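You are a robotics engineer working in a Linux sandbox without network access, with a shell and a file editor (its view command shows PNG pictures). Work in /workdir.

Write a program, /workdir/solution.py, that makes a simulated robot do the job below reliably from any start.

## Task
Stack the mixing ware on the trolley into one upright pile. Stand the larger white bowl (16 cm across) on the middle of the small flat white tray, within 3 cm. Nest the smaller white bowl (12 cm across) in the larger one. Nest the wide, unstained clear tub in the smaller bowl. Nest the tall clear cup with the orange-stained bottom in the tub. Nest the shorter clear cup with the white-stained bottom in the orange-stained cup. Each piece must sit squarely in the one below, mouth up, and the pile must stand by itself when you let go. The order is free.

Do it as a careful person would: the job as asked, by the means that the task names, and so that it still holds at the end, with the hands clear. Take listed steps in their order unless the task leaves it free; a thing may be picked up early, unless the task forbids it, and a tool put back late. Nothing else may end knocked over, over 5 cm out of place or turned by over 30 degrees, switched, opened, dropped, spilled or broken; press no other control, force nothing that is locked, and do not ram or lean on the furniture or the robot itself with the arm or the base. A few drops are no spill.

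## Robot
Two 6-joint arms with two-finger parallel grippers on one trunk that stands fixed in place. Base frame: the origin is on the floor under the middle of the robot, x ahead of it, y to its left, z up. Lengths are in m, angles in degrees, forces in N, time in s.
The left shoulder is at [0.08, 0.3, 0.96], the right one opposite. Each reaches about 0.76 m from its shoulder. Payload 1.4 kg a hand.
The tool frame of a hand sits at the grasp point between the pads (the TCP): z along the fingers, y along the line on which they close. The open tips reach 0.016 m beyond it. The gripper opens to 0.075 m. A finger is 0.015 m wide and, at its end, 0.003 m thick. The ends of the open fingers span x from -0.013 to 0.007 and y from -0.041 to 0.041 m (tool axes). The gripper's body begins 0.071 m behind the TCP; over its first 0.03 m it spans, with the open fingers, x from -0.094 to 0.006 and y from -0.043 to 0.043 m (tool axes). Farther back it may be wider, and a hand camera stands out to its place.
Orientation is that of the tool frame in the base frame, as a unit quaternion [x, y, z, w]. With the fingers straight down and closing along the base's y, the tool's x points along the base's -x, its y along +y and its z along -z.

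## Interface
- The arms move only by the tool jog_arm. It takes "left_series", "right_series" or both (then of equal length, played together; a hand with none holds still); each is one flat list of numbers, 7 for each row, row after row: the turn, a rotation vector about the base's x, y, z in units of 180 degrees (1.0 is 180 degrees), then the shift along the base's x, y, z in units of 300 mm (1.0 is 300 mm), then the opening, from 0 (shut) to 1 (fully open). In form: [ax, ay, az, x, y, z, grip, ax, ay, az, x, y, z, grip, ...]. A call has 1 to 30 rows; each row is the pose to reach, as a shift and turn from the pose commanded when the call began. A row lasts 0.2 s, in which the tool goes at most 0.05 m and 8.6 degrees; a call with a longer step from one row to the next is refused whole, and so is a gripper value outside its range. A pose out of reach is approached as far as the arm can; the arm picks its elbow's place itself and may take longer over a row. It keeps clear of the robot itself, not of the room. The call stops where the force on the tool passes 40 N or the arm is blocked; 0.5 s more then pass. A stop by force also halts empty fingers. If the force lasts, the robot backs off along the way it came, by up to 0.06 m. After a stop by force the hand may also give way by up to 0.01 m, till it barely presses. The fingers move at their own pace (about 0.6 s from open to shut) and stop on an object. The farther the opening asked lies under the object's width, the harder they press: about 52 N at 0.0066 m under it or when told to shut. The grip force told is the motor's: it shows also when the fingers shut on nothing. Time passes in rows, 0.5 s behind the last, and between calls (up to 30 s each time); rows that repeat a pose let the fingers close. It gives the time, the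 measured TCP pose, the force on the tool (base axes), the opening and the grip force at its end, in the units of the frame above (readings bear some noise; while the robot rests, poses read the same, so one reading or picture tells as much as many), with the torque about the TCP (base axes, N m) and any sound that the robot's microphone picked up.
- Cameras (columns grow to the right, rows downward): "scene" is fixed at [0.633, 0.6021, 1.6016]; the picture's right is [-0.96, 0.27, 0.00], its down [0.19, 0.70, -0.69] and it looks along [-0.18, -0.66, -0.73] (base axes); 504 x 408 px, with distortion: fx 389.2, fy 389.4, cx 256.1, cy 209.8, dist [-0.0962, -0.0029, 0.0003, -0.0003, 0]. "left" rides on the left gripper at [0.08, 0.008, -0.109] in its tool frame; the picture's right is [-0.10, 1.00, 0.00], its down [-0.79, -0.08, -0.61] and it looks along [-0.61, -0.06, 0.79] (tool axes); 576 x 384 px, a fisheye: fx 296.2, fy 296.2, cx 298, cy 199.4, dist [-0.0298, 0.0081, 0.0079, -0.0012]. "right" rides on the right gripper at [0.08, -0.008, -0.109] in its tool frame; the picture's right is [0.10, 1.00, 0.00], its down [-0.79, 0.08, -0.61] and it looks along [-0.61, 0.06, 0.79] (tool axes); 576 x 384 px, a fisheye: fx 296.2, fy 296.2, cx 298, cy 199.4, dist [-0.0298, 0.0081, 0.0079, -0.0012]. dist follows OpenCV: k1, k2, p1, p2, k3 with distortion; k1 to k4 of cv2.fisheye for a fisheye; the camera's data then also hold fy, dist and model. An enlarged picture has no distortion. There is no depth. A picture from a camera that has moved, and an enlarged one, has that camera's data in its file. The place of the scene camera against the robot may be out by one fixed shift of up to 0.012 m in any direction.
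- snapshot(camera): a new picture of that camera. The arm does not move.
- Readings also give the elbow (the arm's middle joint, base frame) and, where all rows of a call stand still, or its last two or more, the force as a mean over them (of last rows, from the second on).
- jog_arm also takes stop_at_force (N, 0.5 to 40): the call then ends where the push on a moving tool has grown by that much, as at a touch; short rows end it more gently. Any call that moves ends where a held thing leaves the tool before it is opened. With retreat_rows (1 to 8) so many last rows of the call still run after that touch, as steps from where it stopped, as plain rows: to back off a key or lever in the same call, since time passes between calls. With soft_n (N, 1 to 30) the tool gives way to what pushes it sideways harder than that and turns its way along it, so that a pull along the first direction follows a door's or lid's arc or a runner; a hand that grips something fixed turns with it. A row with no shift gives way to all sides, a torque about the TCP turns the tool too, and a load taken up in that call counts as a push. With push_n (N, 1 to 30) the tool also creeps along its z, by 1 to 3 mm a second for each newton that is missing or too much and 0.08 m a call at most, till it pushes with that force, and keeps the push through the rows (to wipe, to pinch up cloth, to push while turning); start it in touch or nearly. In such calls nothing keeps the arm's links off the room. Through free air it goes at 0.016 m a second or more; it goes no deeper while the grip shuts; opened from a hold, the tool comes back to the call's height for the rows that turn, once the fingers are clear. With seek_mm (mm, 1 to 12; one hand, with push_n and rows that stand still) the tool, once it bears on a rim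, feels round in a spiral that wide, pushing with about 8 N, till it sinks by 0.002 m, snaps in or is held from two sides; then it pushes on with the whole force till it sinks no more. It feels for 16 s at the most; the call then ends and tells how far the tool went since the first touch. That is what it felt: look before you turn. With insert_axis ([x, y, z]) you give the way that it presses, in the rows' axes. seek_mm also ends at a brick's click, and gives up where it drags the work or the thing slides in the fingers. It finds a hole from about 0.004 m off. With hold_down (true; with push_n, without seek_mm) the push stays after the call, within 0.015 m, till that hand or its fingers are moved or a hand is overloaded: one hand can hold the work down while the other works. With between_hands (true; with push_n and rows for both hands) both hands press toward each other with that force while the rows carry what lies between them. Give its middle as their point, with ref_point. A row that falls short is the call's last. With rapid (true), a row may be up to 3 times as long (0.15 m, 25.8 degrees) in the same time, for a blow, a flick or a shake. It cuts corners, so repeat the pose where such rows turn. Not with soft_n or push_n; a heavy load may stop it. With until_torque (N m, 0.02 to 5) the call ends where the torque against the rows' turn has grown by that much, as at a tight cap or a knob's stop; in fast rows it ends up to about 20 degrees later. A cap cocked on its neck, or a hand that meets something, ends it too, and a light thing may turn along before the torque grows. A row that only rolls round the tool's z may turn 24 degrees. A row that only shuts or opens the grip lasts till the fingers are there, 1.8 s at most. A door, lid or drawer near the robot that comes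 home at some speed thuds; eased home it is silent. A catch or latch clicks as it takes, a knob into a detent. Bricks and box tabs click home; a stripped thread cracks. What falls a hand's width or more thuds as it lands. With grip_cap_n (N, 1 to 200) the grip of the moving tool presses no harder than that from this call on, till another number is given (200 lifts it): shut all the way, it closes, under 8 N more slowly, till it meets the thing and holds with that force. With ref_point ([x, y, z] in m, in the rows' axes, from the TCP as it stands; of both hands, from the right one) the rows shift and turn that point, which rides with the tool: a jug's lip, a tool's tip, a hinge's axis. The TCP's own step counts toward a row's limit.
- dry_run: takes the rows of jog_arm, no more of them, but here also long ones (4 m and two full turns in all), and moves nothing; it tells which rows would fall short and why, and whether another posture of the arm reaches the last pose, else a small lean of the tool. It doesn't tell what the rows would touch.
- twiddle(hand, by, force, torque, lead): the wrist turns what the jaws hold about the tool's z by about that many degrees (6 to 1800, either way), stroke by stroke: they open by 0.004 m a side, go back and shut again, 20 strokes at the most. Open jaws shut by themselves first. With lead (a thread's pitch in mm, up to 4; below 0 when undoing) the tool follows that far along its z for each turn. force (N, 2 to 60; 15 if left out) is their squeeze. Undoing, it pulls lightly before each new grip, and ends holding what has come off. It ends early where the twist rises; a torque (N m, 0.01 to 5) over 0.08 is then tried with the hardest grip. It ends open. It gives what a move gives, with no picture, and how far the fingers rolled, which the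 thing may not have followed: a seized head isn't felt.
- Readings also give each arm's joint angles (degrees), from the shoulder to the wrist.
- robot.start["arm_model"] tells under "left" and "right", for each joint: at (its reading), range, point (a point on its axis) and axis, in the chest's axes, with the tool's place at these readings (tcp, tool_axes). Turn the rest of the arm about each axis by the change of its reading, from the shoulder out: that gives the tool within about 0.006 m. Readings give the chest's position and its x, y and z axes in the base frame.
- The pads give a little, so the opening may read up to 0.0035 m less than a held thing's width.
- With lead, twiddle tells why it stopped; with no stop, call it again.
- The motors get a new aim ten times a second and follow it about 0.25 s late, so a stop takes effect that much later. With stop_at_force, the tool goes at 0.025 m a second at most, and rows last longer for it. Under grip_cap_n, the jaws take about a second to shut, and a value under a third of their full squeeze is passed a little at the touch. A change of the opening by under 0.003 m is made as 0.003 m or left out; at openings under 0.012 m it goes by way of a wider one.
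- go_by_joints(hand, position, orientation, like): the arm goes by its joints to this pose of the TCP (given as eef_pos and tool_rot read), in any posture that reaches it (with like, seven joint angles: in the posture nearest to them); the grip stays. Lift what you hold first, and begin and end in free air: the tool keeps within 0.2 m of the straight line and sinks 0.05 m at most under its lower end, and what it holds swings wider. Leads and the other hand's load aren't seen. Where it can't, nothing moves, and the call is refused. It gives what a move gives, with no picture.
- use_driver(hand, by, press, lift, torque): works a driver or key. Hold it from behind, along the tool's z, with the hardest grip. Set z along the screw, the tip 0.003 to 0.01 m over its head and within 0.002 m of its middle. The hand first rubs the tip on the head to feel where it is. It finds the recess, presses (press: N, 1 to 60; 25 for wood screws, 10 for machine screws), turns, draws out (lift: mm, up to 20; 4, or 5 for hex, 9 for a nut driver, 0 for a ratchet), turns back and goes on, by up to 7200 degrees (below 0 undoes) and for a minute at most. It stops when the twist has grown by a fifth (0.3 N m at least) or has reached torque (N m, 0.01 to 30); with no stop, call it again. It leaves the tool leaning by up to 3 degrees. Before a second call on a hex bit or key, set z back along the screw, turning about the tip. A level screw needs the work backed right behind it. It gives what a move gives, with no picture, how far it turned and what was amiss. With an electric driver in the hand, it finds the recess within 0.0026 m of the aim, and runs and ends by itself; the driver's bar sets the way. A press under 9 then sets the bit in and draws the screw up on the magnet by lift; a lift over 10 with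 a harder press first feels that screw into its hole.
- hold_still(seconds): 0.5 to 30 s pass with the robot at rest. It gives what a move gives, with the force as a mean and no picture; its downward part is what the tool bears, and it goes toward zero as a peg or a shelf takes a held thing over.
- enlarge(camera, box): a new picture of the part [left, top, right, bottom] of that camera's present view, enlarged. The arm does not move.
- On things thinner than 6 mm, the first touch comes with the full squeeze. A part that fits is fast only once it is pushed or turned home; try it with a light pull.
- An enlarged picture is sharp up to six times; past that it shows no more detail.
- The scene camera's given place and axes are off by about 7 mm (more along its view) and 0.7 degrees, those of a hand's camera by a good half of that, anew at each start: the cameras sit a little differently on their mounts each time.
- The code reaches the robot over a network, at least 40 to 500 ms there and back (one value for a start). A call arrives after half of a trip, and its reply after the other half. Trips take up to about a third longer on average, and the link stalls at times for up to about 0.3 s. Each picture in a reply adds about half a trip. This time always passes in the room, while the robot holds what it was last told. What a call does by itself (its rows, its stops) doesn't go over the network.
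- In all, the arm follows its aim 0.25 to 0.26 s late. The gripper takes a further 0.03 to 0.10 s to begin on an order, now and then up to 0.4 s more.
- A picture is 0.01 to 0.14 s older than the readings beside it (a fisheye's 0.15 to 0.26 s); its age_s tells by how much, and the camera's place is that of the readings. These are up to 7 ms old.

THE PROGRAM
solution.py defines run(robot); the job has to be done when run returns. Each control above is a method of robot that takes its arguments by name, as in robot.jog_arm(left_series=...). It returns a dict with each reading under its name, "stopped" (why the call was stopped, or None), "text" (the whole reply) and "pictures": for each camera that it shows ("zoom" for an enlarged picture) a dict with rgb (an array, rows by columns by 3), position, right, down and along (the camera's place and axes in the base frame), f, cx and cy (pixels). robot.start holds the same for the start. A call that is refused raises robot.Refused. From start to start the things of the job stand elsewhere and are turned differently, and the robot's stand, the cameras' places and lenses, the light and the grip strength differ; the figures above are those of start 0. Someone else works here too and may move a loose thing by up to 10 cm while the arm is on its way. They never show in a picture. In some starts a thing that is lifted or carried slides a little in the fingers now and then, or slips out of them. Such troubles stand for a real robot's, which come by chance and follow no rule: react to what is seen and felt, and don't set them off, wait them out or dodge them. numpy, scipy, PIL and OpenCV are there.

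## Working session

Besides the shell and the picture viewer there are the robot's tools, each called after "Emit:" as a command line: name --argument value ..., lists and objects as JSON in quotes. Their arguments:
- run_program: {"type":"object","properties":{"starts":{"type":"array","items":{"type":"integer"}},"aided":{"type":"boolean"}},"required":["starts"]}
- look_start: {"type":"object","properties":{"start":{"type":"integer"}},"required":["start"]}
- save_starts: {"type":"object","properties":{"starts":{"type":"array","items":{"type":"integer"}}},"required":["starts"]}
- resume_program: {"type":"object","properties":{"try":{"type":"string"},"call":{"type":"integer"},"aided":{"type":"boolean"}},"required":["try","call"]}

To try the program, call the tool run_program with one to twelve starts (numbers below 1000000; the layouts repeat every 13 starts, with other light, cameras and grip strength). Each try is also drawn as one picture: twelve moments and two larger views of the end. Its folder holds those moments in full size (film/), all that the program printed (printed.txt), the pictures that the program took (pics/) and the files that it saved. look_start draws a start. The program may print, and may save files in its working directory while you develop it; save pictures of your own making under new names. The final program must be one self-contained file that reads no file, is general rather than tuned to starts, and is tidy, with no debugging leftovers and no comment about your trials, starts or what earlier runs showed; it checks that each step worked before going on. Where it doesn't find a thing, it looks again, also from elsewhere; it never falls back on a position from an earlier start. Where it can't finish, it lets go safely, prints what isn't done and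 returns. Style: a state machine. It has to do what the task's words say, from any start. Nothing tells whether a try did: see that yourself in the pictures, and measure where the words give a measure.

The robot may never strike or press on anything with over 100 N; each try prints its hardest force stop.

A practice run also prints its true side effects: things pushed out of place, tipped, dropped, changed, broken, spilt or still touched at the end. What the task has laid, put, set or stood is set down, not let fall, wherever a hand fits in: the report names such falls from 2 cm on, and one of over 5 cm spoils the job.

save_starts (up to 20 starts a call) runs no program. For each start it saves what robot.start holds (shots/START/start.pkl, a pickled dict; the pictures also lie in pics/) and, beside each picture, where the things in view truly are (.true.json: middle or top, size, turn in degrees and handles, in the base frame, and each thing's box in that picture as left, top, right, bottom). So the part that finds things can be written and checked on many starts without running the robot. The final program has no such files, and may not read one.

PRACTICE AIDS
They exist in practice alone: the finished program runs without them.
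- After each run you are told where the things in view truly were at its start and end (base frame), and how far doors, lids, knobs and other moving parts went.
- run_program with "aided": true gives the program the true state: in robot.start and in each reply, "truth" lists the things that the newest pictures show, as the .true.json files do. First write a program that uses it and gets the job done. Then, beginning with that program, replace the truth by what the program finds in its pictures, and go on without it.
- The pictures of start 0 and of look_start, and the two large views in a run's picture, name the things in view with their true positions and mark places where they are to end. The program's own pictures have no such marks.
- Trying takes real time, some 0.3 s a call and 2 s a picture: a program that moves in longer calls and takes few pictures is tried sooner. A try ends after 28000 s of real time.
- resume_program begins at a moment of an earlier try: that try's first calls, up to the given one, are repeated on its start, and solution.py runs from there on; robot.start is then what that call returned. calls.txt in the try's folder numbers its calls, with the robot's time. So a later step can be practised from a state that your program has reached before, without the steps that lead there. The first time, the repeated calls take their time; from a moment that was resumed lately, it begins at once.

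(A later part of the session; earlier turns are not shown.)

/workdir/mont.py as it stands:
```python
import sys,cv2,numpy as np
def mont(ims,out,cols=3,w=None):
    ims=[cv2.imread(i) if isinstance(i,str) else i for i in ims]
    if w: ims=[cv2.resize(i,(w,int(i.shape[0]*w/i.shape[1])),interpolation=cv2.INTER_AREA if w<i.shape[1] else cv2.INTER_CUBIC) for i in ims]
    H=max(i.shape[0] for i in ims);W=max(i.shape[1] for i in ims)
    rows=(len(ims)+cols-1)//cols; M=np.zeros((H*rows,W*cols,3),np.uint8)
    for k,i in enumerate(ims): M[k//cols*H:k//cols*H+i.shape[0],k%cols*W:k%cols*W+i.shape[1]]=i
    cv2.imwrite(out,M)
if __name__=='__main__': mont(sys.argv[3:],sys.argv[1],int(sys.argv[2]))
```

```bash
cd /workdir; cat src/c_plan.py src/d_rig.py
```

```text
# ---------------------------------------------------------------- planning

# Balls (x, y, z, radius) in the tool's frame that cover the fingers, then the gripper and its camera.
FINGER_BALLS = np.array([(x, side * y, z, r) for side in (1, -1)
                         for x, y, z, r in ((0, 0.020, 0.008, 0.008), (-0.010, 0.022, -0.015, 0.015))])
HAND_BALLS = np.array([(x, side * y, z, r) for side in (1, -1)
                       for x, y, z, r in ((-0.025, 0.026, -0.048, 0.024), (-0.015, 0.034, -0.085, 0.026),
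                                          (-0.070, 0.034, -0.085, 0.026))]
                      + [(-0.044, 0, -0.125, 0.040), (-0.044, 0, -0.167, 0.040),
                         (0.035, 0, -0.118, 0.014), (0.060, 0, -0.115, 0.014), (0.085, 0, -0.113, 0.020)])
# The outline (x, z) of a pad, and the length of it that lies flat enough on a round wall.
PAD_OUTLINE = np.vstack([np.linspace((0.006, -0.03), (0.006, 0.0155), 24), np.linspace((-0.0064, 0.0136), (-0.0283, -0.0158), 18)])
LONGEST_BITE = 0.036
WRIST = np.array([-0.044, 0.0, -0.1665])
UPPER_ARM, FOREARM, WRIST_LINK = 0.264, 0.2522, 0.074
BRUSHES = (0.11, 0.222, 0.045, 0.088)  # the cone that they fill above their tin
CLUTTER = 0.015                        # the height of the flat things that lie about
BARRED = 100                           # the cost of what cannot be done


def posture(side, poses):
    """For tool poses: the strain on the arm, and balls that cover its links."""
    tool_x, tool_z = poses[..., :3, 0], poses[..., :3, 2]
    wrist = apply(poses, WRIST[None])[..., 0, :]
    root = np.array([0.06, 0.3 * side, 0.96])
    out = unit((wrist - root) * (1, 1, 0))
    shoulder = root + 0.02 * out
    swing = np.arcsin(np.clip((tool_z * np.cross(UP, out)).sum(-1), -1, 1))
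    pitch = np.arctan2((tool_z * out).sum(-1), -tool_z[..., 2])
    sin, cos = np.sin(pitch)[..., None], np.cos(pitch)[..., None]
    front = out * cos + UP * sin
    roll = np.arctan2(-(np.cross(front, tool_x) * tool_z).sum(-1), -(front * tool_x).sum(-1))
    knuckle = wrist - WRIST_LINK * (out * sin - UP * cos)
    span = np.linalg.norm(knuckle - shoulder, axis=-1)
    bend = np.arccos(np.clip((span ** 2 - UPPER_ARM ** 2 - FOREARM ** 2) / (2 * UPPER_ARM * FOREARM), -1, 1))
    lift = (np.arctan2(((knuckle - shoulder) * out).sum(-1), (knuckle - shoulder)[..., 2])
            - np.arctan2(FOREARM * np.sin(bend), UPPER_ARM + FOREARM * np.cos(bend)))
    elbow = shoulder + UPPER_ARM * (out * np.sin(lift)[..., None] + UP * np.cos(lift)[..., None])
    strain = 0.0
    for value, easy, limit in ((span, 0.485, 0.5125), (bend / DEG, 135, 155), (np.abs(roll) / DEG, 95, 115),
                               (np.abs(swing) / DEG, 45, 80), (180 - (pitch + lift + bend) / DEG, 86, 100),
                               (np.abs(pitch) / DEG, 70, 95), (-poses[..., 0, 3], -0.24, -0.19)):
        used = np.maximum(value - easy, 0) / (limit - easy)
        strain = strain + used ** 2 + BARRED * used * (used > 1)
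    centres = np.stack([wrist + 0.045 * front, knuckle] + [knuckle + part * (elbow - knuckle) for part in (0.25, 0.5, 0.75, 1)], -2)
    return strain, centres, np.array([0.036, 0.046, 0.04, 0.04, 0.04, 0.05])


def arm_balls(arm, poses):
    """For tool poses: the strain on the arm, and centres and radii of balls that cover it up to the fingers."""
    strain, links, radii = posture(arm.side, arm.as_read(poses))
    return strain, np.concatenate([apply(poses, HAND_BALLS[:, :3]), links], -2), np.r_[HAND_BALLS[:, 3], radii]


def posts_of(things):
    """Obstacles as cones: the way into their frame, lower and upper end, lower and upper radius."""
    posts = []
    for thing in things:
        shape = thing.shape
        if shape is not TRAY:
            posts.append((inverse(thing.pose), 0, shape.height, max(shape.wall[0, 0], 0.7 * shape.radius), shape.radius))
        if shape is TIN:
            posts.append((inverse(thing.pose), *BRUSHES))
    return posts


def hull_of(shape, pose):
    """Points on the outside of a vessel at a pose."""
    angle, z = grid(np.arange(10) * np.pi / 5, np.linspace(0, shape.height, 3)).T
    return apply(pose, np.stack([shape.curve(z) * np.cos(angle), shape.curve(z) * np.sin(angle), z], -1))


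def gap_to(posts, centres, radii):
    """The least distance between balls (..., n, 3) and posts."""
    gap = np.full(centres.shape[:-2], np.inf)
    for inward, low, high, below, above in posts:
        x, y, z = (inward[:3, :3] @ centres.reshape(-1, 3).T + inward[:3, 3:]).reshape(3, *centres.shape[:-1])
        aside = np.hypot(x, y) - below - (above - below) * np.clip((z - low) / (high - low), 0, 1)
        beyond = np.maximum(z - high, low - z)
        distance = np.where(beyond > 0, np.hypot(np.maximum(aside, 0), beyond), np.maximum(aside, beyond))
        gap = np.minimum(gap, (distance - radii).min(-1))
    return gap


def judge(arm, poses, posts, touched=(), load=None):
    """Strain and clearance at tool poses.  Only the fingers and the load may come near the touched posts."""
    strain, body, radii = arm_balls(arm, poses)
    fingers = apply(poses, FINGER_BALLS[:, :3])
    gaps = [gap_to(posts, body, radii), gap_to(touched, body, radii) + 0.015, gap_to(posts, fingers, FINGER_BALLS[:, 3]),
            (body[..., 2] - radii).min(-1) - TABLE_Z - CLUTTER, fingers[..., 2].min(-1) - TABLE_Z]
    if load is not None:
        load = apply(poses, load)
        gaps += [gap_to(posts, load, 0.0), load[..., 2].min(-1) - TABLE_Z]
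    return strain, np.min(gaps, axis=0)


def crowding(gap, least=0.008):
    """The cost of a clearance."""
    return (np.maximum(0.04 - gap, 0) / 0.02) ** 2 + BARRED * (gap < least) * (1 + (least - gap) / 0.01)


def pinch_poses(shape, depth):
    """Ways to pinch a vessel's rim so deep: the tool in the vessel's frame with open jaws
    and with shut ones, and how awkward each way is.

    The pads lie flat on the wall and are slanted along it; their wedge is even
    about the way down at a slant of some 20 degrees.  For more reach the open
    jaws may lean outward: the vessel then tips up into them as they shut.
    """
    sign, slant, lean = grid([1, -1], np.arange(-55, 76, 5) * DEG, np.array([0, 12, 24]) * DEG).T[..., None]
    flare = np.arctan(shape.slope(shape.height - depth / 2))
    down = -np.array([np.sin(flare), 0, np.cos(flare)])
    y = sign * np.array([np.cos(flare), 0, -np.sin(flare)])
    level = np.cross(y, down)
    x, z = level * np.cos(slant) + down * np.sin(slant), down * np.cos(slant) - level * np.sin(slant)
    depth = np.minimum(depth, LONGEST_BITE * np.cos(slant))
    pad_x, pad_z = PAD_OUTLINE.T
    sunk, along = pad_x * np.sin(slant) + pad_z * np.cos(slant), pad_x * np.cos(slant) - pad_z * np.sin(slant)
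    tip = sunk.max(1, keepdims=True)
    along = np.where(sunk > tip - depth, along, np.nan)
    middle = (np.nanmin(along, 1, keepdims=True) + np.nanmax(along, 1, keepdims=True)) / 2
    rim = np.array([shape.radius - 0.0015, 0, shape.height])
    shut = rigid(rim + (depth - tip) * down - middle * level)
    shut[:, :3, :3] = np.stack([x, y, z], -1)
    pivot = rim + depth / 2 * down
    opened = rigid(pivot, lean * (0, 1, 0)) @ rigid(-pivot) @ shut
    slant, lean = slant[:, 0] / DEG, lean[:, 0] / DEG
    return opened, shut, ((slant - 18) / 30) ** 2 + (np.maximum(slant - 55, 0) / 10) ** 2 + lean / 6


def wall_up(thing, point):
    """The way up a vessel's wall at its rim, next to a point."""
    out = unit(apply(inverse(thing.pose), point[None])[0] * (1, 1, 0))
    return thing.pose[:3, :3] @ unit(UP + thing.shape.slope(thing.shape.height - 0.01) * out)


def find_route(arm, goal, posts, load=None):
    """Three tool poses and the goal that keep farthest from the posts, and whether that way is clear."""
    start = arm.tool.pose
    strain, gap = judge(arm, np.array([start, goal]), posts, load=load)
    least, excused = min(0.012, gap.min()) - 0.004, strain[0]
    random = np.random.default_rng(0)
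    # Each corner is a part of the straight way, a shift from there and a turn.
    leaders = np.array([[[part, 0, 0, height, 0, 0, 0] for part in parts]
                        for parts in ((0.25, 0.5, 0.75), (0, 0.5, 1)) for height in (0, 0.05, 0.1, 0.16)])
    for width in (1.0, 0.8, 0.6, 0.4, 0.3, 0.2):
        noise = random.normal(size=(240, 3, 7)) * 0.7 + random.normal(size=(240, 1, 7)) * 0.7
        noise[:len(leaders)] = 0
        trials = leaders[np.arange(240) % len(leaders)] + width * noise * (0.15, 0.05, 0.05, 0.05, 0.1, 0.1, 0.2)
        corners = advanced(between(start, goal, np.clip(trials[..., 0], 0, 1)), trials[..., 1:4], trials[..., 4:])
        corners = np.concatenate([np.broadcast_to(start, (240, 1, 4, 4)), corners, np.broadcast_to(goal, (240, 1, 4, 4))], 1)
        shift, turn = difference(corners[:, :-1], corners[:, 1:])
        lengths = np.linalg.norm(shift, axis=-1) + 0.1 * np.linalg.norm(turn, axis=-1)
        strain, gap = judge(arm, between(corners[:, :-1], corners[:, 1:], np.arange(1, 9) / 8), posts, load=load)
        trouble = np.where(strain > excused, strain, np.minimum(strain, 2)) + crowding(gap, least)
        cost = ((lengths + 0.01) * (1 + 2 * trouble.mean(-1))).sum(1) + BARRED * (trouble >= BARRED).any((1, 2))
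        order = np.argsort(cost)
        leaders = trials[order[:12]]
    return corners[order[0], 1:], cost[order[0]] < BARRED


# --------------------------------------------------------------- the robot

FULL_OPENING = 0.075


class Setback(Exception):
    """A step did not go as it should."""


class Eye:
    """One camera."""

    def __init__(self, rig, name, carrier=None):
        self.rig, self.name = rig, name
        picture = rig.robot.start["pictures"][name]
        self.frame = Frame(camera_pose(picture))
        self.frame.hang_on(carrier)
        self.first = View(picture, self.frame)

    def view_of(self, picture):
        balls = [np.column_stack(arm_balls(arm, arm.tool.pose)[1:]) for arm in self.rig.arms if arm.eye is not self]
        opaque = [thing for thing in self.rig.known if thing.shape in OPAQUE]
        return View(picture, self.frame, opaque, np.vstack(balls))

    def look(self):
        return self.view_of(self.rig.robot.snapshot(camera=self.name)["pictures"][self.name])

    def look_at(self, things, margin=0.025):
        """An enlarged picture of some things, or a whole one if they are not in sight."""
        pixels = np.vstack([Trace(self.first, thing, 24).pixels for thing in things])
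        if len(pixels) < 5:
            return self.look()
        margin *= self.first.picture["f"] / np.linalg.norm(things[0].place - self.frame.place)
        low = np.clip(pixels.min(0) - margin, 0, self.first.size - 70)
        high = np.clip(pixels.max(0) + margin, low + 70, self.first.size)
        reply = self.rig.robot.enlarge(camera=self.name, box=[int(value) for value in (*low, *high)])
        return self.view_of(reply["pictures"]["zoom"])


class Arm:
    """One arm: its last reading, its last command and where its tool is believed to be."""

    def __init__(self, rig, name, side):
        self.name, self.side = name, side
        self.read = self.aim = self.reading(rig.robot.start)
        self.tool = Frame(self.read.copy())
        self.eye = Eye(rig, name, self.tool)
        self.opening = self.width = FULL_OPENING
        self.home = rigid((0.26, 0.30 * side, 1.11), UP * -28 * DEG * side) @ rigid(turn=(0, 148 * DEG, 0))
        self.lookout = rigid((0.46, 0.24 * side, 1.11), UP * -10 * DEG * side) @ rigid(turn=(0, 143 * DEG, 0))

    def reading(self, reply):
        return rigid(reply[self.name + "_eef_pos"], Rotation.from_quat(reply[self.name + "_tool_rot"]).as_rotvec())

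    def note(self, reply):
        read = self.reading(reply)
        self.tool.local = advanced(self.tool.local, *difference(self.read, read))
        self.read, self.width = read, reply[self.name + "_grip_width"]

    def as_read(self, poses):
        """What the readings would be with the tool truly at these poses."""
        out = poses.copy()
        out[..., :3, :3] = poses[..., :3, :3] @ self.tool.pose[:3, :3].T @ self.read[:3, :3]
        out[..., :3, 3] += self.read[:3, 3] - self.tool.place
        return out

    def is_home(self):
        return np.linalg.norm(self.tool.place - self.home[:3, 3]) < 0.04


class Rig:
    """The robot's arms and cameras, and the things that they have found."""

    def __init__(self, robot):
        self.robot = robot
        self.known = []
        self.arms = [Arm(self, "left", 1), Arm(self, "right", -1)]
        self.scene = Eye(self, "scene")

    def play(self, courses):
        """Commands each arm's poses, one to a row."""
        for first in range(0, len(next(iter(courses.values()))), 30):
            series = {}
            for arm, poses in courses.items():
                shift, turn = difference(arm.aim, poses[first:first + 30])
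                grip = np.full(len(shift), arm.opening / FULL_OPENING)
                series[arm.name + "_series"] = np.column_stack([turn / np.pi, shift / 0.3, grip]).ravel().tolist()
            reply = self.robot.jog_arm(**series)
            for arm in self.arms:
                arm.note(reply)
            for arm, poses in courses.items():
                fell_short = reply["stopped"] or any(key.startswith(arm.name + " hand out of reach") for key in reply)
                arm.aim = arm.read if fell_short else poses[:first + 30][-1]
            if reply["stopped"]:
                raise Setback(reply["stopped"])

    def follow(self, arm, corners, step):
        """Goes through tool poses, at most a step to a row."""
        poses = [arm.aim]
        for corner in arm.as_read(np.array(corners)):
            shift, turn = difference(poses[-1], corner)
            rows = np.ceil(max(np.linalg.norm(shift) / step, np.linalg.norm(turn) / (7 * DEG), 1))
            poses.extend(between(poses[-1], corner, np.arange(1, rows + 1) / rows))
        self.play({arm: np.array(poses[1:] + poses[-1:])})

    def nudge(self, arm, goal):
        """A short, slow move that allows for the way the tool now trails its command."""
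        self.follow(arm, [advanced(goal, *difference(arm.read, arm.aim))], 0.012)

    def settle(self, arm, goal, within):
        """Nudges until the tool rests at the goal."""
        for _ in range(5):
            shift, turn = difference(arm.tool.pose, goal)
            if np.linalg.norm(shift) < within and np.linalg.norm(turn) < max(1 * DEG, 5 * within):
                break
            self.nudge(arm, goal)

    def set_opening(self, arm, opening):
        arm.opening = opening
        self.play({arm: np.array([arm.aim] * 2)})


# ------------------------------------------------------------- the trolley

# The part of a thing's outline that lies on edges when it is surely, likely or perhaps there.
SURE, LIKELY, FAINT = 0.65, 0.52, 0.36


class Trolley:
    """Finds the things on the trolley and keeps track of them."""

    def __init__(self, rig):
        self.rig = rig
        self.things = {shape: Frame(shape=shape) for shape in (TRAY, BOWL, DISH, TALL, SHORT, TIN, TUB)}

    def posts(self, without=()):
        return posts_of([thing for thing in self.rig.known if thing not in without])

    def survey(self):
        """Finds what the scene camera shows, and squares that camera with the trolley's top."""
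        scene = self.rig.scene
        wide = scene.look()
        sights = [(self.search(thing, scene, wide, self.standing(thing)), thing) for thing in self.things.values()]
        sights = [(view, thing) for view, thing in sights if view]
        doubts = [Doubt(scene.frame, 0.01, 0.6 * DEG)]
        for _, thing in sights:
            self.stand(thing, scene, TABLE_Z)
            doubts.append(Doubt(thing, (0.05, 0.05, 0), (0, 0, 2 * DEG * (thing.shape is TRAY))))
        Fit(sights, doubts).polish((6, 5, 4, 3, 3, 2, 2, 2))

    def sight_hand(self, arm, shift, turn):
        """Corrects where a tool is by what its camera shows."""
        view = arm.eye.look()
        Fit([(view, thing) for thing in self.rig.known], [Doubt(arm.tool, shift, turn)]).solve()
        return view

    @staticmethod
    def standing(thing):
        return rigid(turn=UP * np.arange(0, 180 if thing.shape is TRAY else 1, 9)[:, None] * DEG)

    @staticmethod
    def stand(thing, eye, height, level=True):
        """Slides a thing along an eye's line of sight until its foot is at a height."""
        ray = apply(thing.pose, thing.shape.middle[None])[0] - eye.frame.place
        thing.local = shifted(thing.pose, ray * (height - thing.place[2]) / ray[2])
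        if level:
            middle = apply(thing.pose, thing.shape.middle[None])[0]
            thing.local = rigid((*middle[:2], height), UP * yaw_of(thing.pose))

    def measure(self, thing, eye, pose, shift, tilt):
        """Fits a thing, from a pose on, in an enlarged picture.  Gives the support and the view."""
        thing.local = pose
        view = eye.look_at([thing])
        turn = (tilt, tilt, 5 * DEG * (thing.shape is TRAY))
        Fit([(view, thing)], [Doubt(thing, shift, turn, thing.shape.middle)]).solve()
        return support(view, thing), view

    def search(self, thing, eye, wide, orientations):
        """Looks all over a picture for a thing.  Gives a view that shows it, or None."""
        known, before = self.rig.known, thing.local
        taken = [(*apply(other.pose, other.shape.middle[None])[0, :2], 0.075) for other in known if other is not thing]
        wide.opaque = [other for other in wide.opaque if other is not thing]
        best = (LIKELY, None, before)
        for _, pose in candidates(wide, thing.shape, orientations, taken, 5):
            score, view = self.measure(thing, eye, pose, 0.008, (1 if lean_of(pose) < DEG else 5) * DEG)
            if score > best[0]:
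                best = (score, view, thing.local)
            if score > SURE:
                break
        _, view, thing.local = best
        if view and thing not in known:
            known.append(thing)
        return view

    def confirm(self, thing, eyes, pose, enough=LIKELY, shift=0.005, tilt=2 * DEG):
        """The first eye that sees a thing at or near a pose, or None."""
        before = thing.local
        for eye in eyes:
            if self.measure(thing, eye, pose, shift, tilt)[0] > enough:
                return eye
        thing.local = before
        return None

    def locate(self, thing, eyes, height=TABLE_Z):
        """Finds a thing where it was, or else standing at a height or lying anywhere.  Tells whether it did."""
        eye = thing in self.rig.known and self.confirm(thing, eyes[:1], thing.pose)
        ways = [shifted(self.standing(thing), UP * (height - TABLE_Z))]
        if height == TABLE_Z and thing.shape in (TUB, TALL, SHORT):
            ways.append(thing.shape.lying())
        for orientations in ways:
            eye = eye or next((each for each in eyes if self.search(thing, each, each.look(), orientations)), None)
        if eye and lean_of(thing.pose) < 4 * DEG and abs(thing.place[2] - height) < 0.008:
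            self.stand(thing, eye, height, level=height == TABLE_Z)
        return bool(eye)
```

```bash
cd /workdir; cat src/e_job.py src/z_dev.py
```

```text
# ----------------------------------------------------------------- the job

# For each piece: how deep it is pinched, how far its foot rests above the foot
# of the thing below, and how far off that thing's middle it may sit.
PINCH_DEPTH = {BOWL: 0.022, DISH: 0.019, TUB: 0.022, TALL: 0.022, SHORT: 0.013}
SEAT_HEIGHT = {BOWL: 0.012, DISH: 0.004, TUB: 0.0225, TALL: 0.0035, SHORT: 0.020}
SEAT_PLAY = {BOWL: 0.018, DISH: 0.012, TUB: 0.010, TALL: 0.014, SHORT: 0.012}
SEAT_LEAN = 6 * DEG
CUP_CATCH = 0.022  # how far above its seat the shorter cup may catch in the taller one
TURNS = rigid(turn=UP * np.arange(0, 360, 10)[:, None] * DEG)
STAND_OFF = 0.045
HOVER = 0.025
EMPTY_GRIP = 0.0006
MOST_SETBACKS = 7


def top_of(thing):
    return thing.place[2] + (SEAT_HEIGHT[BOWL] if thing.shape is TRAY else thing.shape.height)


class Job:
    """The state machine.  Each state does one step, checks it and returns the next state.

    After wake and survey, each piece goes through
        inspect, choose, approach, grasp, lift, carry, align, lower, release, withdraw.
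    A step that fails raises Setback, which leads through recover (and put_back) to withdraw.
    """

    def __init__(self, robot):
        self.rig = Rig(robot)
        self.trolley = Trolley(self.rig)
        self.order = [self.trolley.things[shape] for shape in (TRAY, *WARE)]
        self.level = 0          # how many pieces are in the pile
        self.setbacks = []      # what has gone wrong with the present piece
        self.shunned = []       # the pinches with which it went wrong
        self.spot = None        # where on the trolley it was taken from
        self.arm = None         # the arm that handles it
        self.pinch = None       # the open tool at its rim, in its frame
        self.grip = None        # the shut tool, likewise
        self.turn = None        # how it is turned on the pile
        self.twists = 0
        self.at_rim = self.handled = self.released = False

    def run(self):
        state = self.wake
        while state:
            try:
                state = state()
            except (Setback, self.rig.robot.Refused) as setback:
                self.setbacks.append(str(setback))
                state = self.recover if len(self.setbacks) < MOST_SETBACKS + 4 else self.finish

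    # -- what the states share

    @property
    def piece(self):
        return self.order[self.level + 1]

    @property
    def base(self):
        return self.order[self.level]

    @property
    def pile(self):
        return self.order[:self.level + 1]

    @property
    def idle(self):
        return next(arm for arm in self.rig.arms if arm is not self.arm)

    @property
    def eyes(self):
        return [self.rig.scene] + [arm.eye for arm in self.rig.arms if arm.is_home()]

    def seat(self):
        """Where the piece belongs."""
        return rigid(apply(self.base.pose, UP[None] * SEAT_HEIGHT[self.piece.shape])[0])

    def is_seated(self):
        shape, off = self.piece.shape, self.piece.place - self.seat()[:3, 3]
        return (np.hypot(*off[:2]) < SEAT_PLAY[shape] and lean_of(self.piece.pose) < SEAT_LEAN
                and -0.008 < off[2] < 0.008 + CUP_CATCH * (shape is SHORT))

    def is_on_pile(self):
        return np.hypot(*(self.piece.place - self.base.place)[:2]) < 0.06

    def hover_height(self):
        """How far above its seat the piece is clear of the pile."""
        return max(top_of(thing) for thing in self.pile) - self.seat()[2, 3] + HOVER

    def lift_height(self):
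        """How far the piece has to rise straight up to be free."""
        return self.hover_height() + self.seat()[2, 3] - self.piece.place[2] if self.is_on_pile() else 0.03

    def stand_off(self, distance):
        """The tool's pose, that far out from the pinch along the piece's wall."""
        pose = self.piece.pose @ self.pinch
        return shifted(pose, distance * wall_up(self.piece, pose[:3, 3]))

    def over_seat(self, height):
        """The tool's pose that holds the piece upright, that far above its seat."""
        return shifted(self.seat() @ self.turn @ inverse(self.piece.local), UP * height)

    def pose_cost(self, arm, poses, touched):
        strain, gap = judge(arm, poses, self.trolley.posts([self.piece, *touched]), posts_of(touched))
        return (strain + crowding(gap)) / 2

    def placing_cost(self, arm, poses):
        """The cost of tool poses that seat the piece."""
        heights = (0, self.hover_height(), self.hover_height() + 0.02)
        cost = sum(self.pose_cost(arm, shifted(poses, UP * height), self.pile) for height in heights)
        _, centres, radii = arm_balls(arm, poses)
        hidden = behind_balls(self.rig.scene.frame.place, hull_of(self.piece.shape, self.seat()), centres, radii)
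        return cost + 4 * hidden.mean(-1)

    def travel(self, arm, goal, insist=False):
        """Takes a tool, and the piece if it holds it, to a pose along a clear way."""
        held = self.level < len(WARE) and self.piece.parent is arm.tool
        load = hull_of(self.piece.shape, self.piece.local) if held else None
        corners, clear = find_route(arm, goal, self.trolley.posts([self.piece] if held else []), load)
        if not (clear or insist):
            raise Setback("there is no clear way")
        self.rig.follow(arm, corners, 0.03 if held else 0.045)

    def sight_rim(self, shift, turn):
        """Corrects the tool by its own camera, and makes sure that the piece is before it."""
        view = self.trolley.sight_hand(self.arm, shift, turn)
        Fit([(view, self.piece)], [Doubt(self.arm.tool, 0.003, 0.3 * DEG)]).solve()
        if support(view, self.piece) < FAINT:
            raise Setback(f"the {self.piece.shape.name} is not where it was")

    def sight_load(self, wide):
        """Measures how the piece sits in the fingers."""
        piece = self.piece
        if self.arm.width < EMPTY_GRIP:
            raise Setback(f"the {piece.shape.name} is not in the fingers")
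        view = self.arm.eye.look()
        best = (0, piece.local)
        for shift, turn in [(0.001, 1.5 * DEG), (0.003, 6 * DEG), (0.006, 12 * DEG)][wide:]:
            piece.local = best[1]
            Fit([(view, piece)], [Doubt(piece, shift, turn, self.pinch[:3, 3])]).solve()
            best = max(best, (support(view, piece), piece.local), key=lambda entry: entry[0])
            if best[0] > LIKELY:
                break
        piece.local = best[1]
        if best[0] < 0.8 * FAINT:
            raise Setback(f"the {piece.shape.name} has turned in the fingers")

    def sight_tool(self, views, shift, turn):
        """Corrects the tool by where other cameras see the piece that it holds."""
        fit = Fit([(view, self.piece) for view in views], [Doubt(self.arm.tool, shift, turn)]).solve()
        if max(support(view, self.piece) for view in views) < 0.8 * FAINT:
            fit.undo()

    def sight_seat(self, eyes):
        """Looks for the piece in its seat.  Gives the eye that sees it there, or None."""
        if self.piece.shape is SHORT:
            pose = self.base.pose @ rigid(UP * (SEAT_HEIGHT[SHORT] + CUP_CATCH / 2))
            return self.trolley.confirm(self.piece, eyes, pose, 0.9 * FAINT, (0.001, 0.001, 0.01), 0.7 * DEG)
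        return self.trolley.confirm(self.piece, eyes, self.seat(), FAINT if self.released else LIKELY, 0.004, 4 * DEG)

    def look_at_pile(self):
        return [eye.look_at([self.piece, self.base]) for eye in (self.rig.scene, self.idle.eye)]

    # -- the states

    def wake(self):
        """Finds the hands' cameras by the fingers that they show, and raises both hands out of the way."""
        courses = {}
        for arm in self.rig.arms:
            camera = arm.eye.frame
            Fit([(arm.eye.first, Frame(parent=arm.tool, shape=FINGERS))], [Doubt(camera, 0.003, 0.3 * DEG)]).solve()
            mount = rigid(camera.local[:3, 3])
            raised = shifted(arm.read @ mount, UP * 0.035)
            tilted = advanced(raised, UP * 0.125, np.array([0, -42 * DEG, 0]))
            course = np.vstack([between(arm.read @ mount, raised, [0.5, 1]), between(raised, tilted, np.arange(1, 8) / 7)])
            course = course @ inverse(mount)
            courses[arm] = np.vstack([course, between(course[-1], arm.home, np.minimum(np.arange(1, 12) / 10, 1))])
        self.rig.play(courses)
        return self.survey

    def survey(self):
        self.trolley.survey()
        for arm in self.rig.arms:
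            self.trolley.sight_hand(arm, 0.012, 3 * DEG)
        return self.inspect

    def inspect(self):
        """Checks the pile, then finds everything that is still loose."""
        if self.handled:
            self.check_pile()
        self.handled = self.released = False
        if self.level == len(WARE) or len(self.setbacks) >= MOST_SETBACKS:
            return self.finish
        needed = [self.piece] + ([self.base] if self.level == 0 else [])
        missing = [thing for thing in self.trolley.things.values()
                   if (thing in needed or thing not in self.pile) and not self.trolley.locate(thing, self.eyes)]
        if any(thing in needed or thing not in self.rig.known for thing in missing):
            return self.look_around(missing, needed)
        return self.choose

    def look_around(self, missing, needed):
        for arm in self.rig.arms:
            if missing:
                self.travel(arm, arm.lookout)
                self.trolley.sight_hand(arm, 0.006, 1.5 * DEG)
                missing = [thing for thing in missing if not self.trolley.locate(thing, [arm.eye])]
                self.travel(arm, arm.home, insist=True)
        for thing in needed:
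            if thing in missing:
                self.setbacks += [f"the {thing.shape.name} is nowhere to be seen"] * 3
                return self.inspect
        return self.choose

    def check_pile(self):
        """After the piece has been handled: goes up a level if it sits in its seat."""
        piece, seat = self.piece, self.seat()
        if np.hypot(*(piece.place - seat[:3, 3])[:2]) > 0.12:
            return
        eye = self.sight_seat(self.eyes)
        if eye and self.is_seated():
            if piece.shape is not SHORT:
                self.trolley.stand(piece, eye, seat[2, 3], level=False)
            self.level += 1
            self.setbacks, self.shunned, self.spot = [], [], None
        elif self.released:
            self.setbacks.append(f"the {piece.shape.name} did not sit squarely")

    def choose(self):
        """Picks the arm and the pinch with which the piece is best taken and set down."""
        piece = self.piece
        opened, shut, awkward = pinch_poses(piece.shape, PINCH_DEPTH[piece.shape])
        pinches, grips = TURNS[:, None] @ opened, TURNS[:, None] @ shut
        poses = piece.pose @ pinches
        back = TURNS[:, :3, :3] @ wall_up(Frame(shape=piece.shape), UP + (1, 0, 0)) @ piece.pose[:3, :3].T
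        touched = [piece, *self.pile] if self.is_on_pile() else [piece]
        options = []
        for arm in self.rig.arms:
            cost = awkward + self.placing_cost(arm, self.seat() @ grips).min(0)
            for way in (0 * UP, STAND_OFF * back[:, None], self.lift_height() * UP):
                cost = cost + self.pose_cost(arm, shifted(poses, way), touched)
            for other, pinch in self.shunned:
                cost = cost + (other is arm) * np.exp(-(np.linalg.norm(difference(pinch, pinches)[1], axis=-1) / 0.6) ** 2)
            best = np.unravel_index(cost.argmin(), cost.shape)
            options.append((cost[best], arm, pinches[best], grips[best]))
        cost, self.arm, self.pinch, self.grip = min(options, key=lambda option: option[0])
        if cost > BARRED / 2:
            raise Setback(f"no hand can take the {piece.shape.name}")
        return self.approach

    def approach(self):
        arm = self.arm
        arm.opening = 0.02 if self.piece.shape is DISH and self.is_on_pile() else 0.036
        self.travel(arm, self.stand_off(STAND_OFF))
        self.sight_rim(0.009, 1.7 * DEG)
        self.rig.settle(arm, self.stand_off(0.035), 0.003)
        return self.grasp

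    def grasp(self):
        rig, arm, piece = self.rig, self.arm, self.piece
        self.at_rim = True
        rig.nudge(arm, self.stand_off(0.004))
        self.sight_rim(0.003, 0.7 * DEG)
        rig.settle(arm, self.stand_off(0), 0.0018)
        rig.set_opening(arm, 0.0)
        if arm.width < EMPTY_GRIP:
            raise Setback(f"the fingers missed the {piece.shape.name}")
        if self.spot is None or not self.is_on_pile():
            self.spot = rigid((*apply(piece.pose, piece.shape.middle[None])[0, :2], TABLE_Z))
        piece.local = piece.pose @ self.pinch @ inverse(self.grip)
        piece.hang_on(arm.tool)
        self.handled = True
        return self.lift

    def lift(self):
        self.rig.settle(self.arm, shifted(self.arm.tool.pose, UP * self.lift_height()), 0.012)
        self.sight_load(wide=True)
        self.sight_tool([self.rig.scene.look_at([self.piece])], 0.005, 1 * DEG)
        return self.carry

    def carry(self):
        arm = self.arm
        poses = self.seat() @ TURNS @ inverse(self.piece.local)
        cost = self.placing_cost(arm, poses) + 0.3 * np.linalg.norm(difference(arm.tool.pose, poses)[1], axis=-1) ** 2
        if cost.min() > BARRED / 2:
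            raise Setback(f"the {self.piece.shape.name} cannot be set down as it is held")
        self.turn = TURNS[cost.argmin()]
        self.travel(arm, self.over_seat(self.hover_height()))
        return self.align

    def align(self):
        """Makes sure that the pile is still there, and brings the piece upright over its middle."""
        base, height = self.base, self.hover_height()
        self.sight_load(wide=True)
        views = self.look_at_pile()
        Fit([(views[1], thing) for thing in self.pile], [Doubt(self.idle.tool, 0.002, 0.4 * DEG)]).solve()
        self.sight_tool(views, 0.008, 2 * DEG)
        if max(support(view, base) for view in views) < FAINT:
            return self.follow_pile
        if lean_of(self.piece.pose) > 12 * DEG:
            self.setbacks.append(f"the {self.piece.shape.name} slid in the fingers")
            return self.carry if len(self.setbacks) < MOST_SETBACKS else self.put_back
        self.rig.settle(self.arm, self.over_seat(height - 0.012), 0.002)
        return self.lower

    def follow_pile(self):
        """The pile is not under the piece: finds where it has gone."""
        base, before = self.base, self.base.place
        self.setbacks.append(f"the {base.shape.name} is not where it was")
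        if len(self.setbacks) >= MOST_SETBACKS or not self.trolley.locate(base, self.eyes, before[2]):
            return self.put_back
        for thing in self.pile[:-1]:
            thing.local = shifted(thing.local, base.place - before)
        return self.carry

    def lower(self):
        """Sinks the piece towards its seat by one step, after measuring it."""
        rig, arm = self.rig, self.arm
        self.sight_load(wide=False)
        self.sight_tool(self.look_at_pile(), 0.002, 0.7 * DEG)
        lowest = self.lowest_height()
        left = self.piece.place[2] - self.seat()[2, 3] - lowest
        if left > 0.025:
            rig.nudge(arm, self.over_seat(lowest + max(0.012, left - 0.05)))
            if self.piece.place[2] - self.seat()[2, 3] - lowest > left - 0.002:
                self.setbacks.append(f"the {self.piece.shape.name} does not go down")
            return self.lower if len(self.setbacks) < MOST_SETBACKS else self.put_back
        rig.settle(arm, self.over_seat(lowest), 0.0018)
        if arm.width < EMPTY_GRIP:
            raise Setback(f"the {self.piece.shape.name} is not in the fingers")
        return self.release

    def lowest_height(self):
        """How near to its seat the fingers can bring the piece: none fits between the two cups."""
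        if self.piece.shape is not SHORT:
            return 0.0
        return max(0.0, top_of(self.base) + 0.002 - apply(self.over_seat(0), np.insert(PAD_OUTLINE, 1, 0, axis=1))[:, 2].min())

    def release(self):
        self.let_go()
        self.released = True
        if self.piece.shape is SHORT and self.twists < 2 and self.sight_seat(self.eyes):
            if self.piece.place[2] - self.seat()[2, 3] > 0.7 * CUP_CATCH:
                return self.twist
        return self.withdraw

    def twist(self):
        """The cup has caught above its seat: eases it up and turns it a little, so that it can slide home."""
        rig, arm = self.rig, self.arm
        self.twists += 1
        rig.set_opening(arm, 0.0)
        if arm.width < EMPTY_GRIP:
            self.let_go()
            return self.withdraw
        self.piece.hang_on(arm.tool)
        rig.settle(arm, shifted(arm.tool.pose, UP * 0.014), 0.005)
        height = self.piece.place[2] - self.seat()[2, 3]
        turns = rigid(turn=UP * (yaw_of(self.piece.pose) + np.array([[17], [-17]]) * DEG))
        self.turn = turns[self.placing_cost(arm, self.seat() @ turns @ inverse(self.piece.local)).argmin()]
        rig.settle(arm, self.over_seat(height), 0.003)
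        return self.lower

    def let_go(self):
        self.piece.hang_on(None)
        self.rig.set_opening(self.arm, 0.017 if self.piece.shape is DISH else 0.028)

    def withdraw(self):
        """Draws the fingers off the rim and takes both hands out of the way."""
        if self.at_rim:
            self.at_rim = False
            arm = self.arm
            self.rig.nudge(arm, shifted(arm.tool.pose, (STAND_OFF + 0.005) * wall_up(self.piece, arm.tool.place)))
        for arm in self.rig.arms:
            if not arm.is_home():
                self.travel(arm, arm.home, insist=True)
                self.trolley.sight_hand(arm, 0.008, 2 * DEG)
        return self.inspect if self.rig.known else self.survey

    def recover(self):
        if self.arm:
            self.shunned.append((self.arm, self.pinch))
        if self.at_rim and self.piece.parent and self.arm.width > EMPTY_GRIP:
            return self.put_back
        if self.at_rim:
            self.let_go()
        return self.withdraw

    def put_back(self):
        """Stands the piece on the trolley where it was taken."""
        rig, arm = self.rig, self.arm
        if self.is_on_pile():
            rig.nudge(arm, shifted(arm.tool.pose, UP * max(self.lift_height(), 0)))
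        poses = self.spot @ TURNS @ inverse(self.piece.local)
        cost = self.pose_cost(arm, poses, []) + 0.3 * np.linalg.norm(difference(arm.tool.pose, poses)[1], axis=-1) ** 2
        self.travel(arm, shifted(poses[cost.argmin()], UP * 0.03), insist=True)
        self.sight_tool([rig.scene.look_at([self.piece])], 0.006, 1.5 * DEG)
        rig.settle(arm, poses[cost.argmin()], 0.003)
        self.let_go()
        return self.withdraw

    def finish(self):
        for below, shape in list(zip((TRAY, *WARE), WARE))[self.level:]:
            print(f"Not done: the {shape.name} does not sit in its place on the {below.name}.")
        if self.level < len(WARE):
            print(f"Stopped because {self.setbacks[-1]}.")
        return None


def run(robot):
    Job(robot).run()


# ======================= DEV HOOKS (not in the final file) =======================
import pickle as _pk, time as _time, traceback as _tb
np.set_printoptions(precision=1, suppress=True, linewidth=170)
_SH={'bowl':BOWL,'dish':DISH,'tub':TUB,'tall':TALL,'short':SHORT,'tray':TRAY,'tin':TIN}
_NM={v:k for k,v in _SH.items()}; _NM[FINGERS]='fingers'
_LOG=[]; _TRUTH={}; _OUT=open('dev.txt','w'); _PICS=[]; _ST={'job':None,'n':0,'state':''}
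def _say(*a): print(*a,file=_OUT,flush=True)
def _truth(rep):
    for o in rep.get('truth') or []:
        n={'mixing bowl':'bowl','weighing dish':'dish','clear tub':'tub','brush tin':'tin'}.get(o['name'])
        if o['name']=='mixing cup': n='tall' if max(o['size'])>0.125 else 'short'
        if o['name']=='mixing tray' and o['size'][0]<0.25: n='tray'
        if n: _TRUTH[n]=o
class _Proxy:
    def __init__(s,r): s._r=r; s.start=r.start; s.Refused=r.Refused; _LOG.append(('start',{},r.start)); _truth(r.start)
    def __getattr__(s,k):
        f=getattr(s._r,k)
        def g(**kw):
            rep=f(**kw); _ST['n']+=1; _LOG.append((k,kw,rep)); _truth(rep)
            for p in rep.get('pictures',{}).values(): p['n']=_ST['n']
            if k=='jog_arm':
                for a in _ST['job'].rig.arms:
                    if a.name+'_series' in kw:
                        r=np.array(kw[a.name+'_series'][-7:]); sh,tu=difference(advanced(a.aim,r[3:6]*.3,r[:3]*np.pi),a.reading(rep))
                        _say('   #%d t%.1f jog %s rows %d'%(_ST['n'],rep['time'],a.name[0],len(kw[a.name+'_series'])//7),np.array(rep[a.name+'_eef_pos'])*1e3,'lag',sh*1e3,'%.1f'%np.degrees(np.linalg.norm(tu)),'F',rep[a.name+'_contact_force'],'w %.4f %.0f'%(rep[a.name+'_grip_width'],rep[a.name+'_gripper_force']),rep['stopped'] or '',*[str(v)[:70] for kk,v in rep.items() if 'out of reach' in kk or 'sound' in kk or 'hear' in kk])
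            return rep
        return g
def _desc(t):
    n=_NM[t.shape]; c=apply(t.pose,t.shape.middle[None]*(t.shape is not TRAY))[0]
    s='%s %s lean %.1f'%(n,c*1e3,np.degrees(lean_of(t.pose)))
    if n in _TRUTH: s+=' (true %s tilt %s err %s)'%(np.array(_TRUTH[n]['centre'])*1e3,_TRUTH[n]['tilt'],(c-_TRUTH[n]['centre'])*1e3)
    return s
_polish=Fit.polish
def _polish2(self,*a,**k):
    r=_polish(self,*a,**k)
    sup=[]
    if not self.sights: return r
    for v,t in self.sights:
        tr=Trace(v,t,72)
        if len(tr.pixels)>=10 or len(self.sights)<3: sup.append('%s %.2f/%.1f'%(_NM[t.shape],tr.support(),tr.share))
    d=self.doubts[0]; who=_NM.get(d.frame.shape,'cam/tool'); x=np.zeros(6); x[d.open]=self.values[:d.open.sum()]
    v=self.sights[0][0]
    _say('   #%s fit %s in %s'%(v.picture.get('n',0),who,'scene' if v.camera.parent is None else 'hand'+('Z' if 'model' not in v.picture else '')),x[:3]*1e3,np.degrees(x[3:]),' '.join(sup),'|',_desc(self.sights[0][1]) if len({id(t) for _,t in self.sights})==1 and self.sights[0][1].shape is not FINGERS else '')
    for v in {id(w):w for w,_ in self.sights}.values():
        _PICS.append((v.picture.get('n',0),_ST['state'],[Trace(w,t,72).pixels.astype(np.float32) for w,t in self.sights if w is v],[(_NM[t.shape],t.pose.copy()) for w,t in self.sights if w is v],v.camera.pose.copy(),v.picture))
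    return r
Fit.polish=_polish2
def _wrap(name):
    f=getattr(Job,name)
    def g(self,*a,**k):
        _ST['state']=name; _say('==',name,'level',self.level)
        try: r=f(self,*a,**k)
        except Exception as e:
            _say('!! SETBACK',name,'level',self.level,repr(e)); print('SB',name,self.level,str(e)[:90]); raise
        if name=='choose' and r==self.approach:
            P=self.piece.pose@self.pinch; _say('   arm',self.arm.name,'at',P[:3,3]*1e3,'z',(P[:3,2]*100).round(),'x',(P[:3,0]*100).round())
        if name in('twist','follow_pile','look_around'): print(name,self.level)
        if name in('inspect',):
            for t in self.rig.known: _say('     ',_desc(t))
            if self.setbacks: _say('   setbacks',self.setbacks)
        return r
    g.__name__=name; setattr(Job,name,g)
for _n in _STATES: _wrap(_n)
_init=Job.__init__
def _init2(self,robot): _ST['job']=self; _init(self,robot)
Job.__init__=_init2
_run=run
def run(robot):
    t0=_time.process_time()
    try: _run(_Proxy(robot))
    except Exception: _say(_tb.format_exc()); print('CRASH',_tb.format_exc()[-300:])
    _say('level',_ST['job'].level,'cpu',_time.process_time()-t0)
    _pk.dump((_LOG,_PICS),open('log.pkl','wb'))
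```

```bash
cd /workdir; cat dev.py; cat ov.py; cat lg.py; ls runs; ls runs/007_start11; grep -n "== \|SETBACK" runs/007_start11/dev.txt | tail -50
```

```text
"""offline helpers"""
import pickle,glob,os,sys,json,time
from mont import mont
for _f in sorted(glob.glob('/workdir/src/[a-h]_*.py')):
    if 'explore' not in _f: exec(compile(open(_f).read(),_f,'exec'))
np.set_printoptions(precision=1,suppress=True,linewidth=170)
NAMES={'bowl':BOWL,'dish':DISH,'tub':TUB,'tall':TALL,'short':SHORT,'tray':TRAY,'tin':TIN}
def things(T):
    out={}
    for o in T:
        n={'mixing bowl':'bowl','weighing dish':'dish','clear tub':'tub','brush tin':'tin'}.get(o['name'])
        if o['name']=='mixing cup': n='tall' if max(o['size'])>0.125 else 'short'
        if o['name']=='mixing tray' and o['size'][0]<0.25: n='tray'
        if n: out[n]=o
    return out
def truth_frames(T):
    return {n:Frame(rigid([*o['centre'][:2],.8],UP*o['yaw']*DEG*(n=='tray')),shape=NAMES[n]) for n,o in things(T).items()}
def tool_of(rep,h):
    return rigid(rep[h+'_eef_pos'],Rotation.from_quat(rep[h+'_tool_rot']).as_rotvec())
def overlay(view,ths,k=1.0,text=''):
    im=cv2.resize(view.picture['rgb'][...,::-1],None,fx=k,fy=k,interpolation=cv2.INTER_CUBIC)
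    for j,t in enumerate(ths):
        for u in Trace(view,t,72).pixels: cv2.circle(im,(int((u[0]+.5)*k),int((u[1]+.5)*k)),1,[(255,0,0),(0,0,255),(0,160,0),(255,0,255)][j%4],-1)
    cv2.putText(im,text,(4,16),0,.5,(0,255,255),1)
    return im
"""ov.py RUN n1 n2 ... : overlays of the fits made in those pictures -> v/a.png"""
from dev import *
L,P=pickle.load(open(glob.glob(f'runs/{sys.argv[1]}*')[0]+'/log.pkl','rb')); ims=[]
for n in map(int,sys.argv[2:]):
    hits=[p for p in P if p[0]==n]
    pic=hits[0][5] if hits else list(L[n][2]['pictures'].values())[0]
    im=np.ascontiguousarray(pic['rgb'][...,::-1]); im=cv2.resize(im,None,fx=1.1,fy=1.1,interpolation=cv2.INTER_CUBIC)
    last={}
    for h in hits:
        for px,(nm,_) in zip(h[2],h[3]): last[nm]=px
    for j,px in enumerate(last.values()):
        for u in px[::2]: cv2.circle(im,(int((u[0]+.5)*1.1),int((u[1]+.5)*1.1)),1,[(255,0,0),(0,0,255),(0,160,0),(255,0,255)][j%4],-1)
    cv2.putText(im,f'{n} '+(hits[0][1] if hits else ''),(4,16),0,.5,(0,255,255),1); ims.append(im)
mont(ims,'v/a.png',3)
import sys,re,glob
# lg.py RUN first last [regex] : compact view of dev.txt between call numbers
t=open(glob.glob(f'runs/{sys.argv[1]}')[0]+'/dev.txt').read().split('\n'); a,b=int(sys.argv[2]),int(sys.argv[3]); pat=sys.argv[4] if len(sys.argv)>4 else '.'
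n=0
for l in t:
    m=re.match(r'\s+#(\d+)',l)
    if m: n=max(n,int(m.group(1)))
    if a<=n<=b and (re.search(pat,l) or l.startswith(('==','!!'))):
        l=re.sub(r'\s+',' ',l).replace('[ ','[').replace(' ]',']').replace('cam/tool','T').replace('/1.0','').replace('. ',' ').replace('.]',']').replace(' level ',' ')
        l=re.sub(r'\(true \[.*?\] tilt','(t',l); l=re.sub(r' F \[.*?\]','',l) if len(sys.argv)<6 else l
        print(l,end=' ' if l.startswith('==') else '\n')
002_start13
003_start11
003_start12
003_start3
004_start1
005_start1
005_start2
006_start0
006_start1
006_start3
006_start4
006_start5
006_start6
007_start11
007_start4
007_start6
007_start7
007_start8
007_start9
calls.txt
dev.txt
film
film.png
log.pkl
pics
printed.txt
solution.py
165:== lower level 2
169:== lower level 2
173:== release level 2
175:== withdraw level 2
179:== inspect level 2
191:== choose level 3
193:== approach level 3
198:== grasp level 3
208:== lift level 3
212:== carry level 3
213:!! SETBACK carry level 3 Setback('the orange-stained cup cannot be set down as it is held')
214:== recover level 3
215:== put_back level 3
220:== withdraw level 3
224:== inspect level 3
236:== choose level 3
238:== approach level 3
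245:== grasp level 3
252:== lift level 3
256:== carry level 3
258:== align level 3
264:== lower level 3
268:== lower level 3
272:== lower level 3
278:== release level 3
280:== withdraw level 3
284:== inspect level 3
295:== choose level 4
297:== approach level 4
303:== grasp level 4
310:== lift level 4
315:== carry level 4
317:== align level 4
323:== lower level 4
327:== lower level 4
331:== lower level 4
338:== release level 4
341:== twist level 4
347:== lower level 4
353:== release level 4
356:== twist level 4
363:== lower level 4
370:== release level 4
372:== withdraw level 4
376:== inspect level 4
412:== look_around level 4
449:== inspect level 4
482:== look_around level 4
519:== inspect level 4
528:== finish level 4
```

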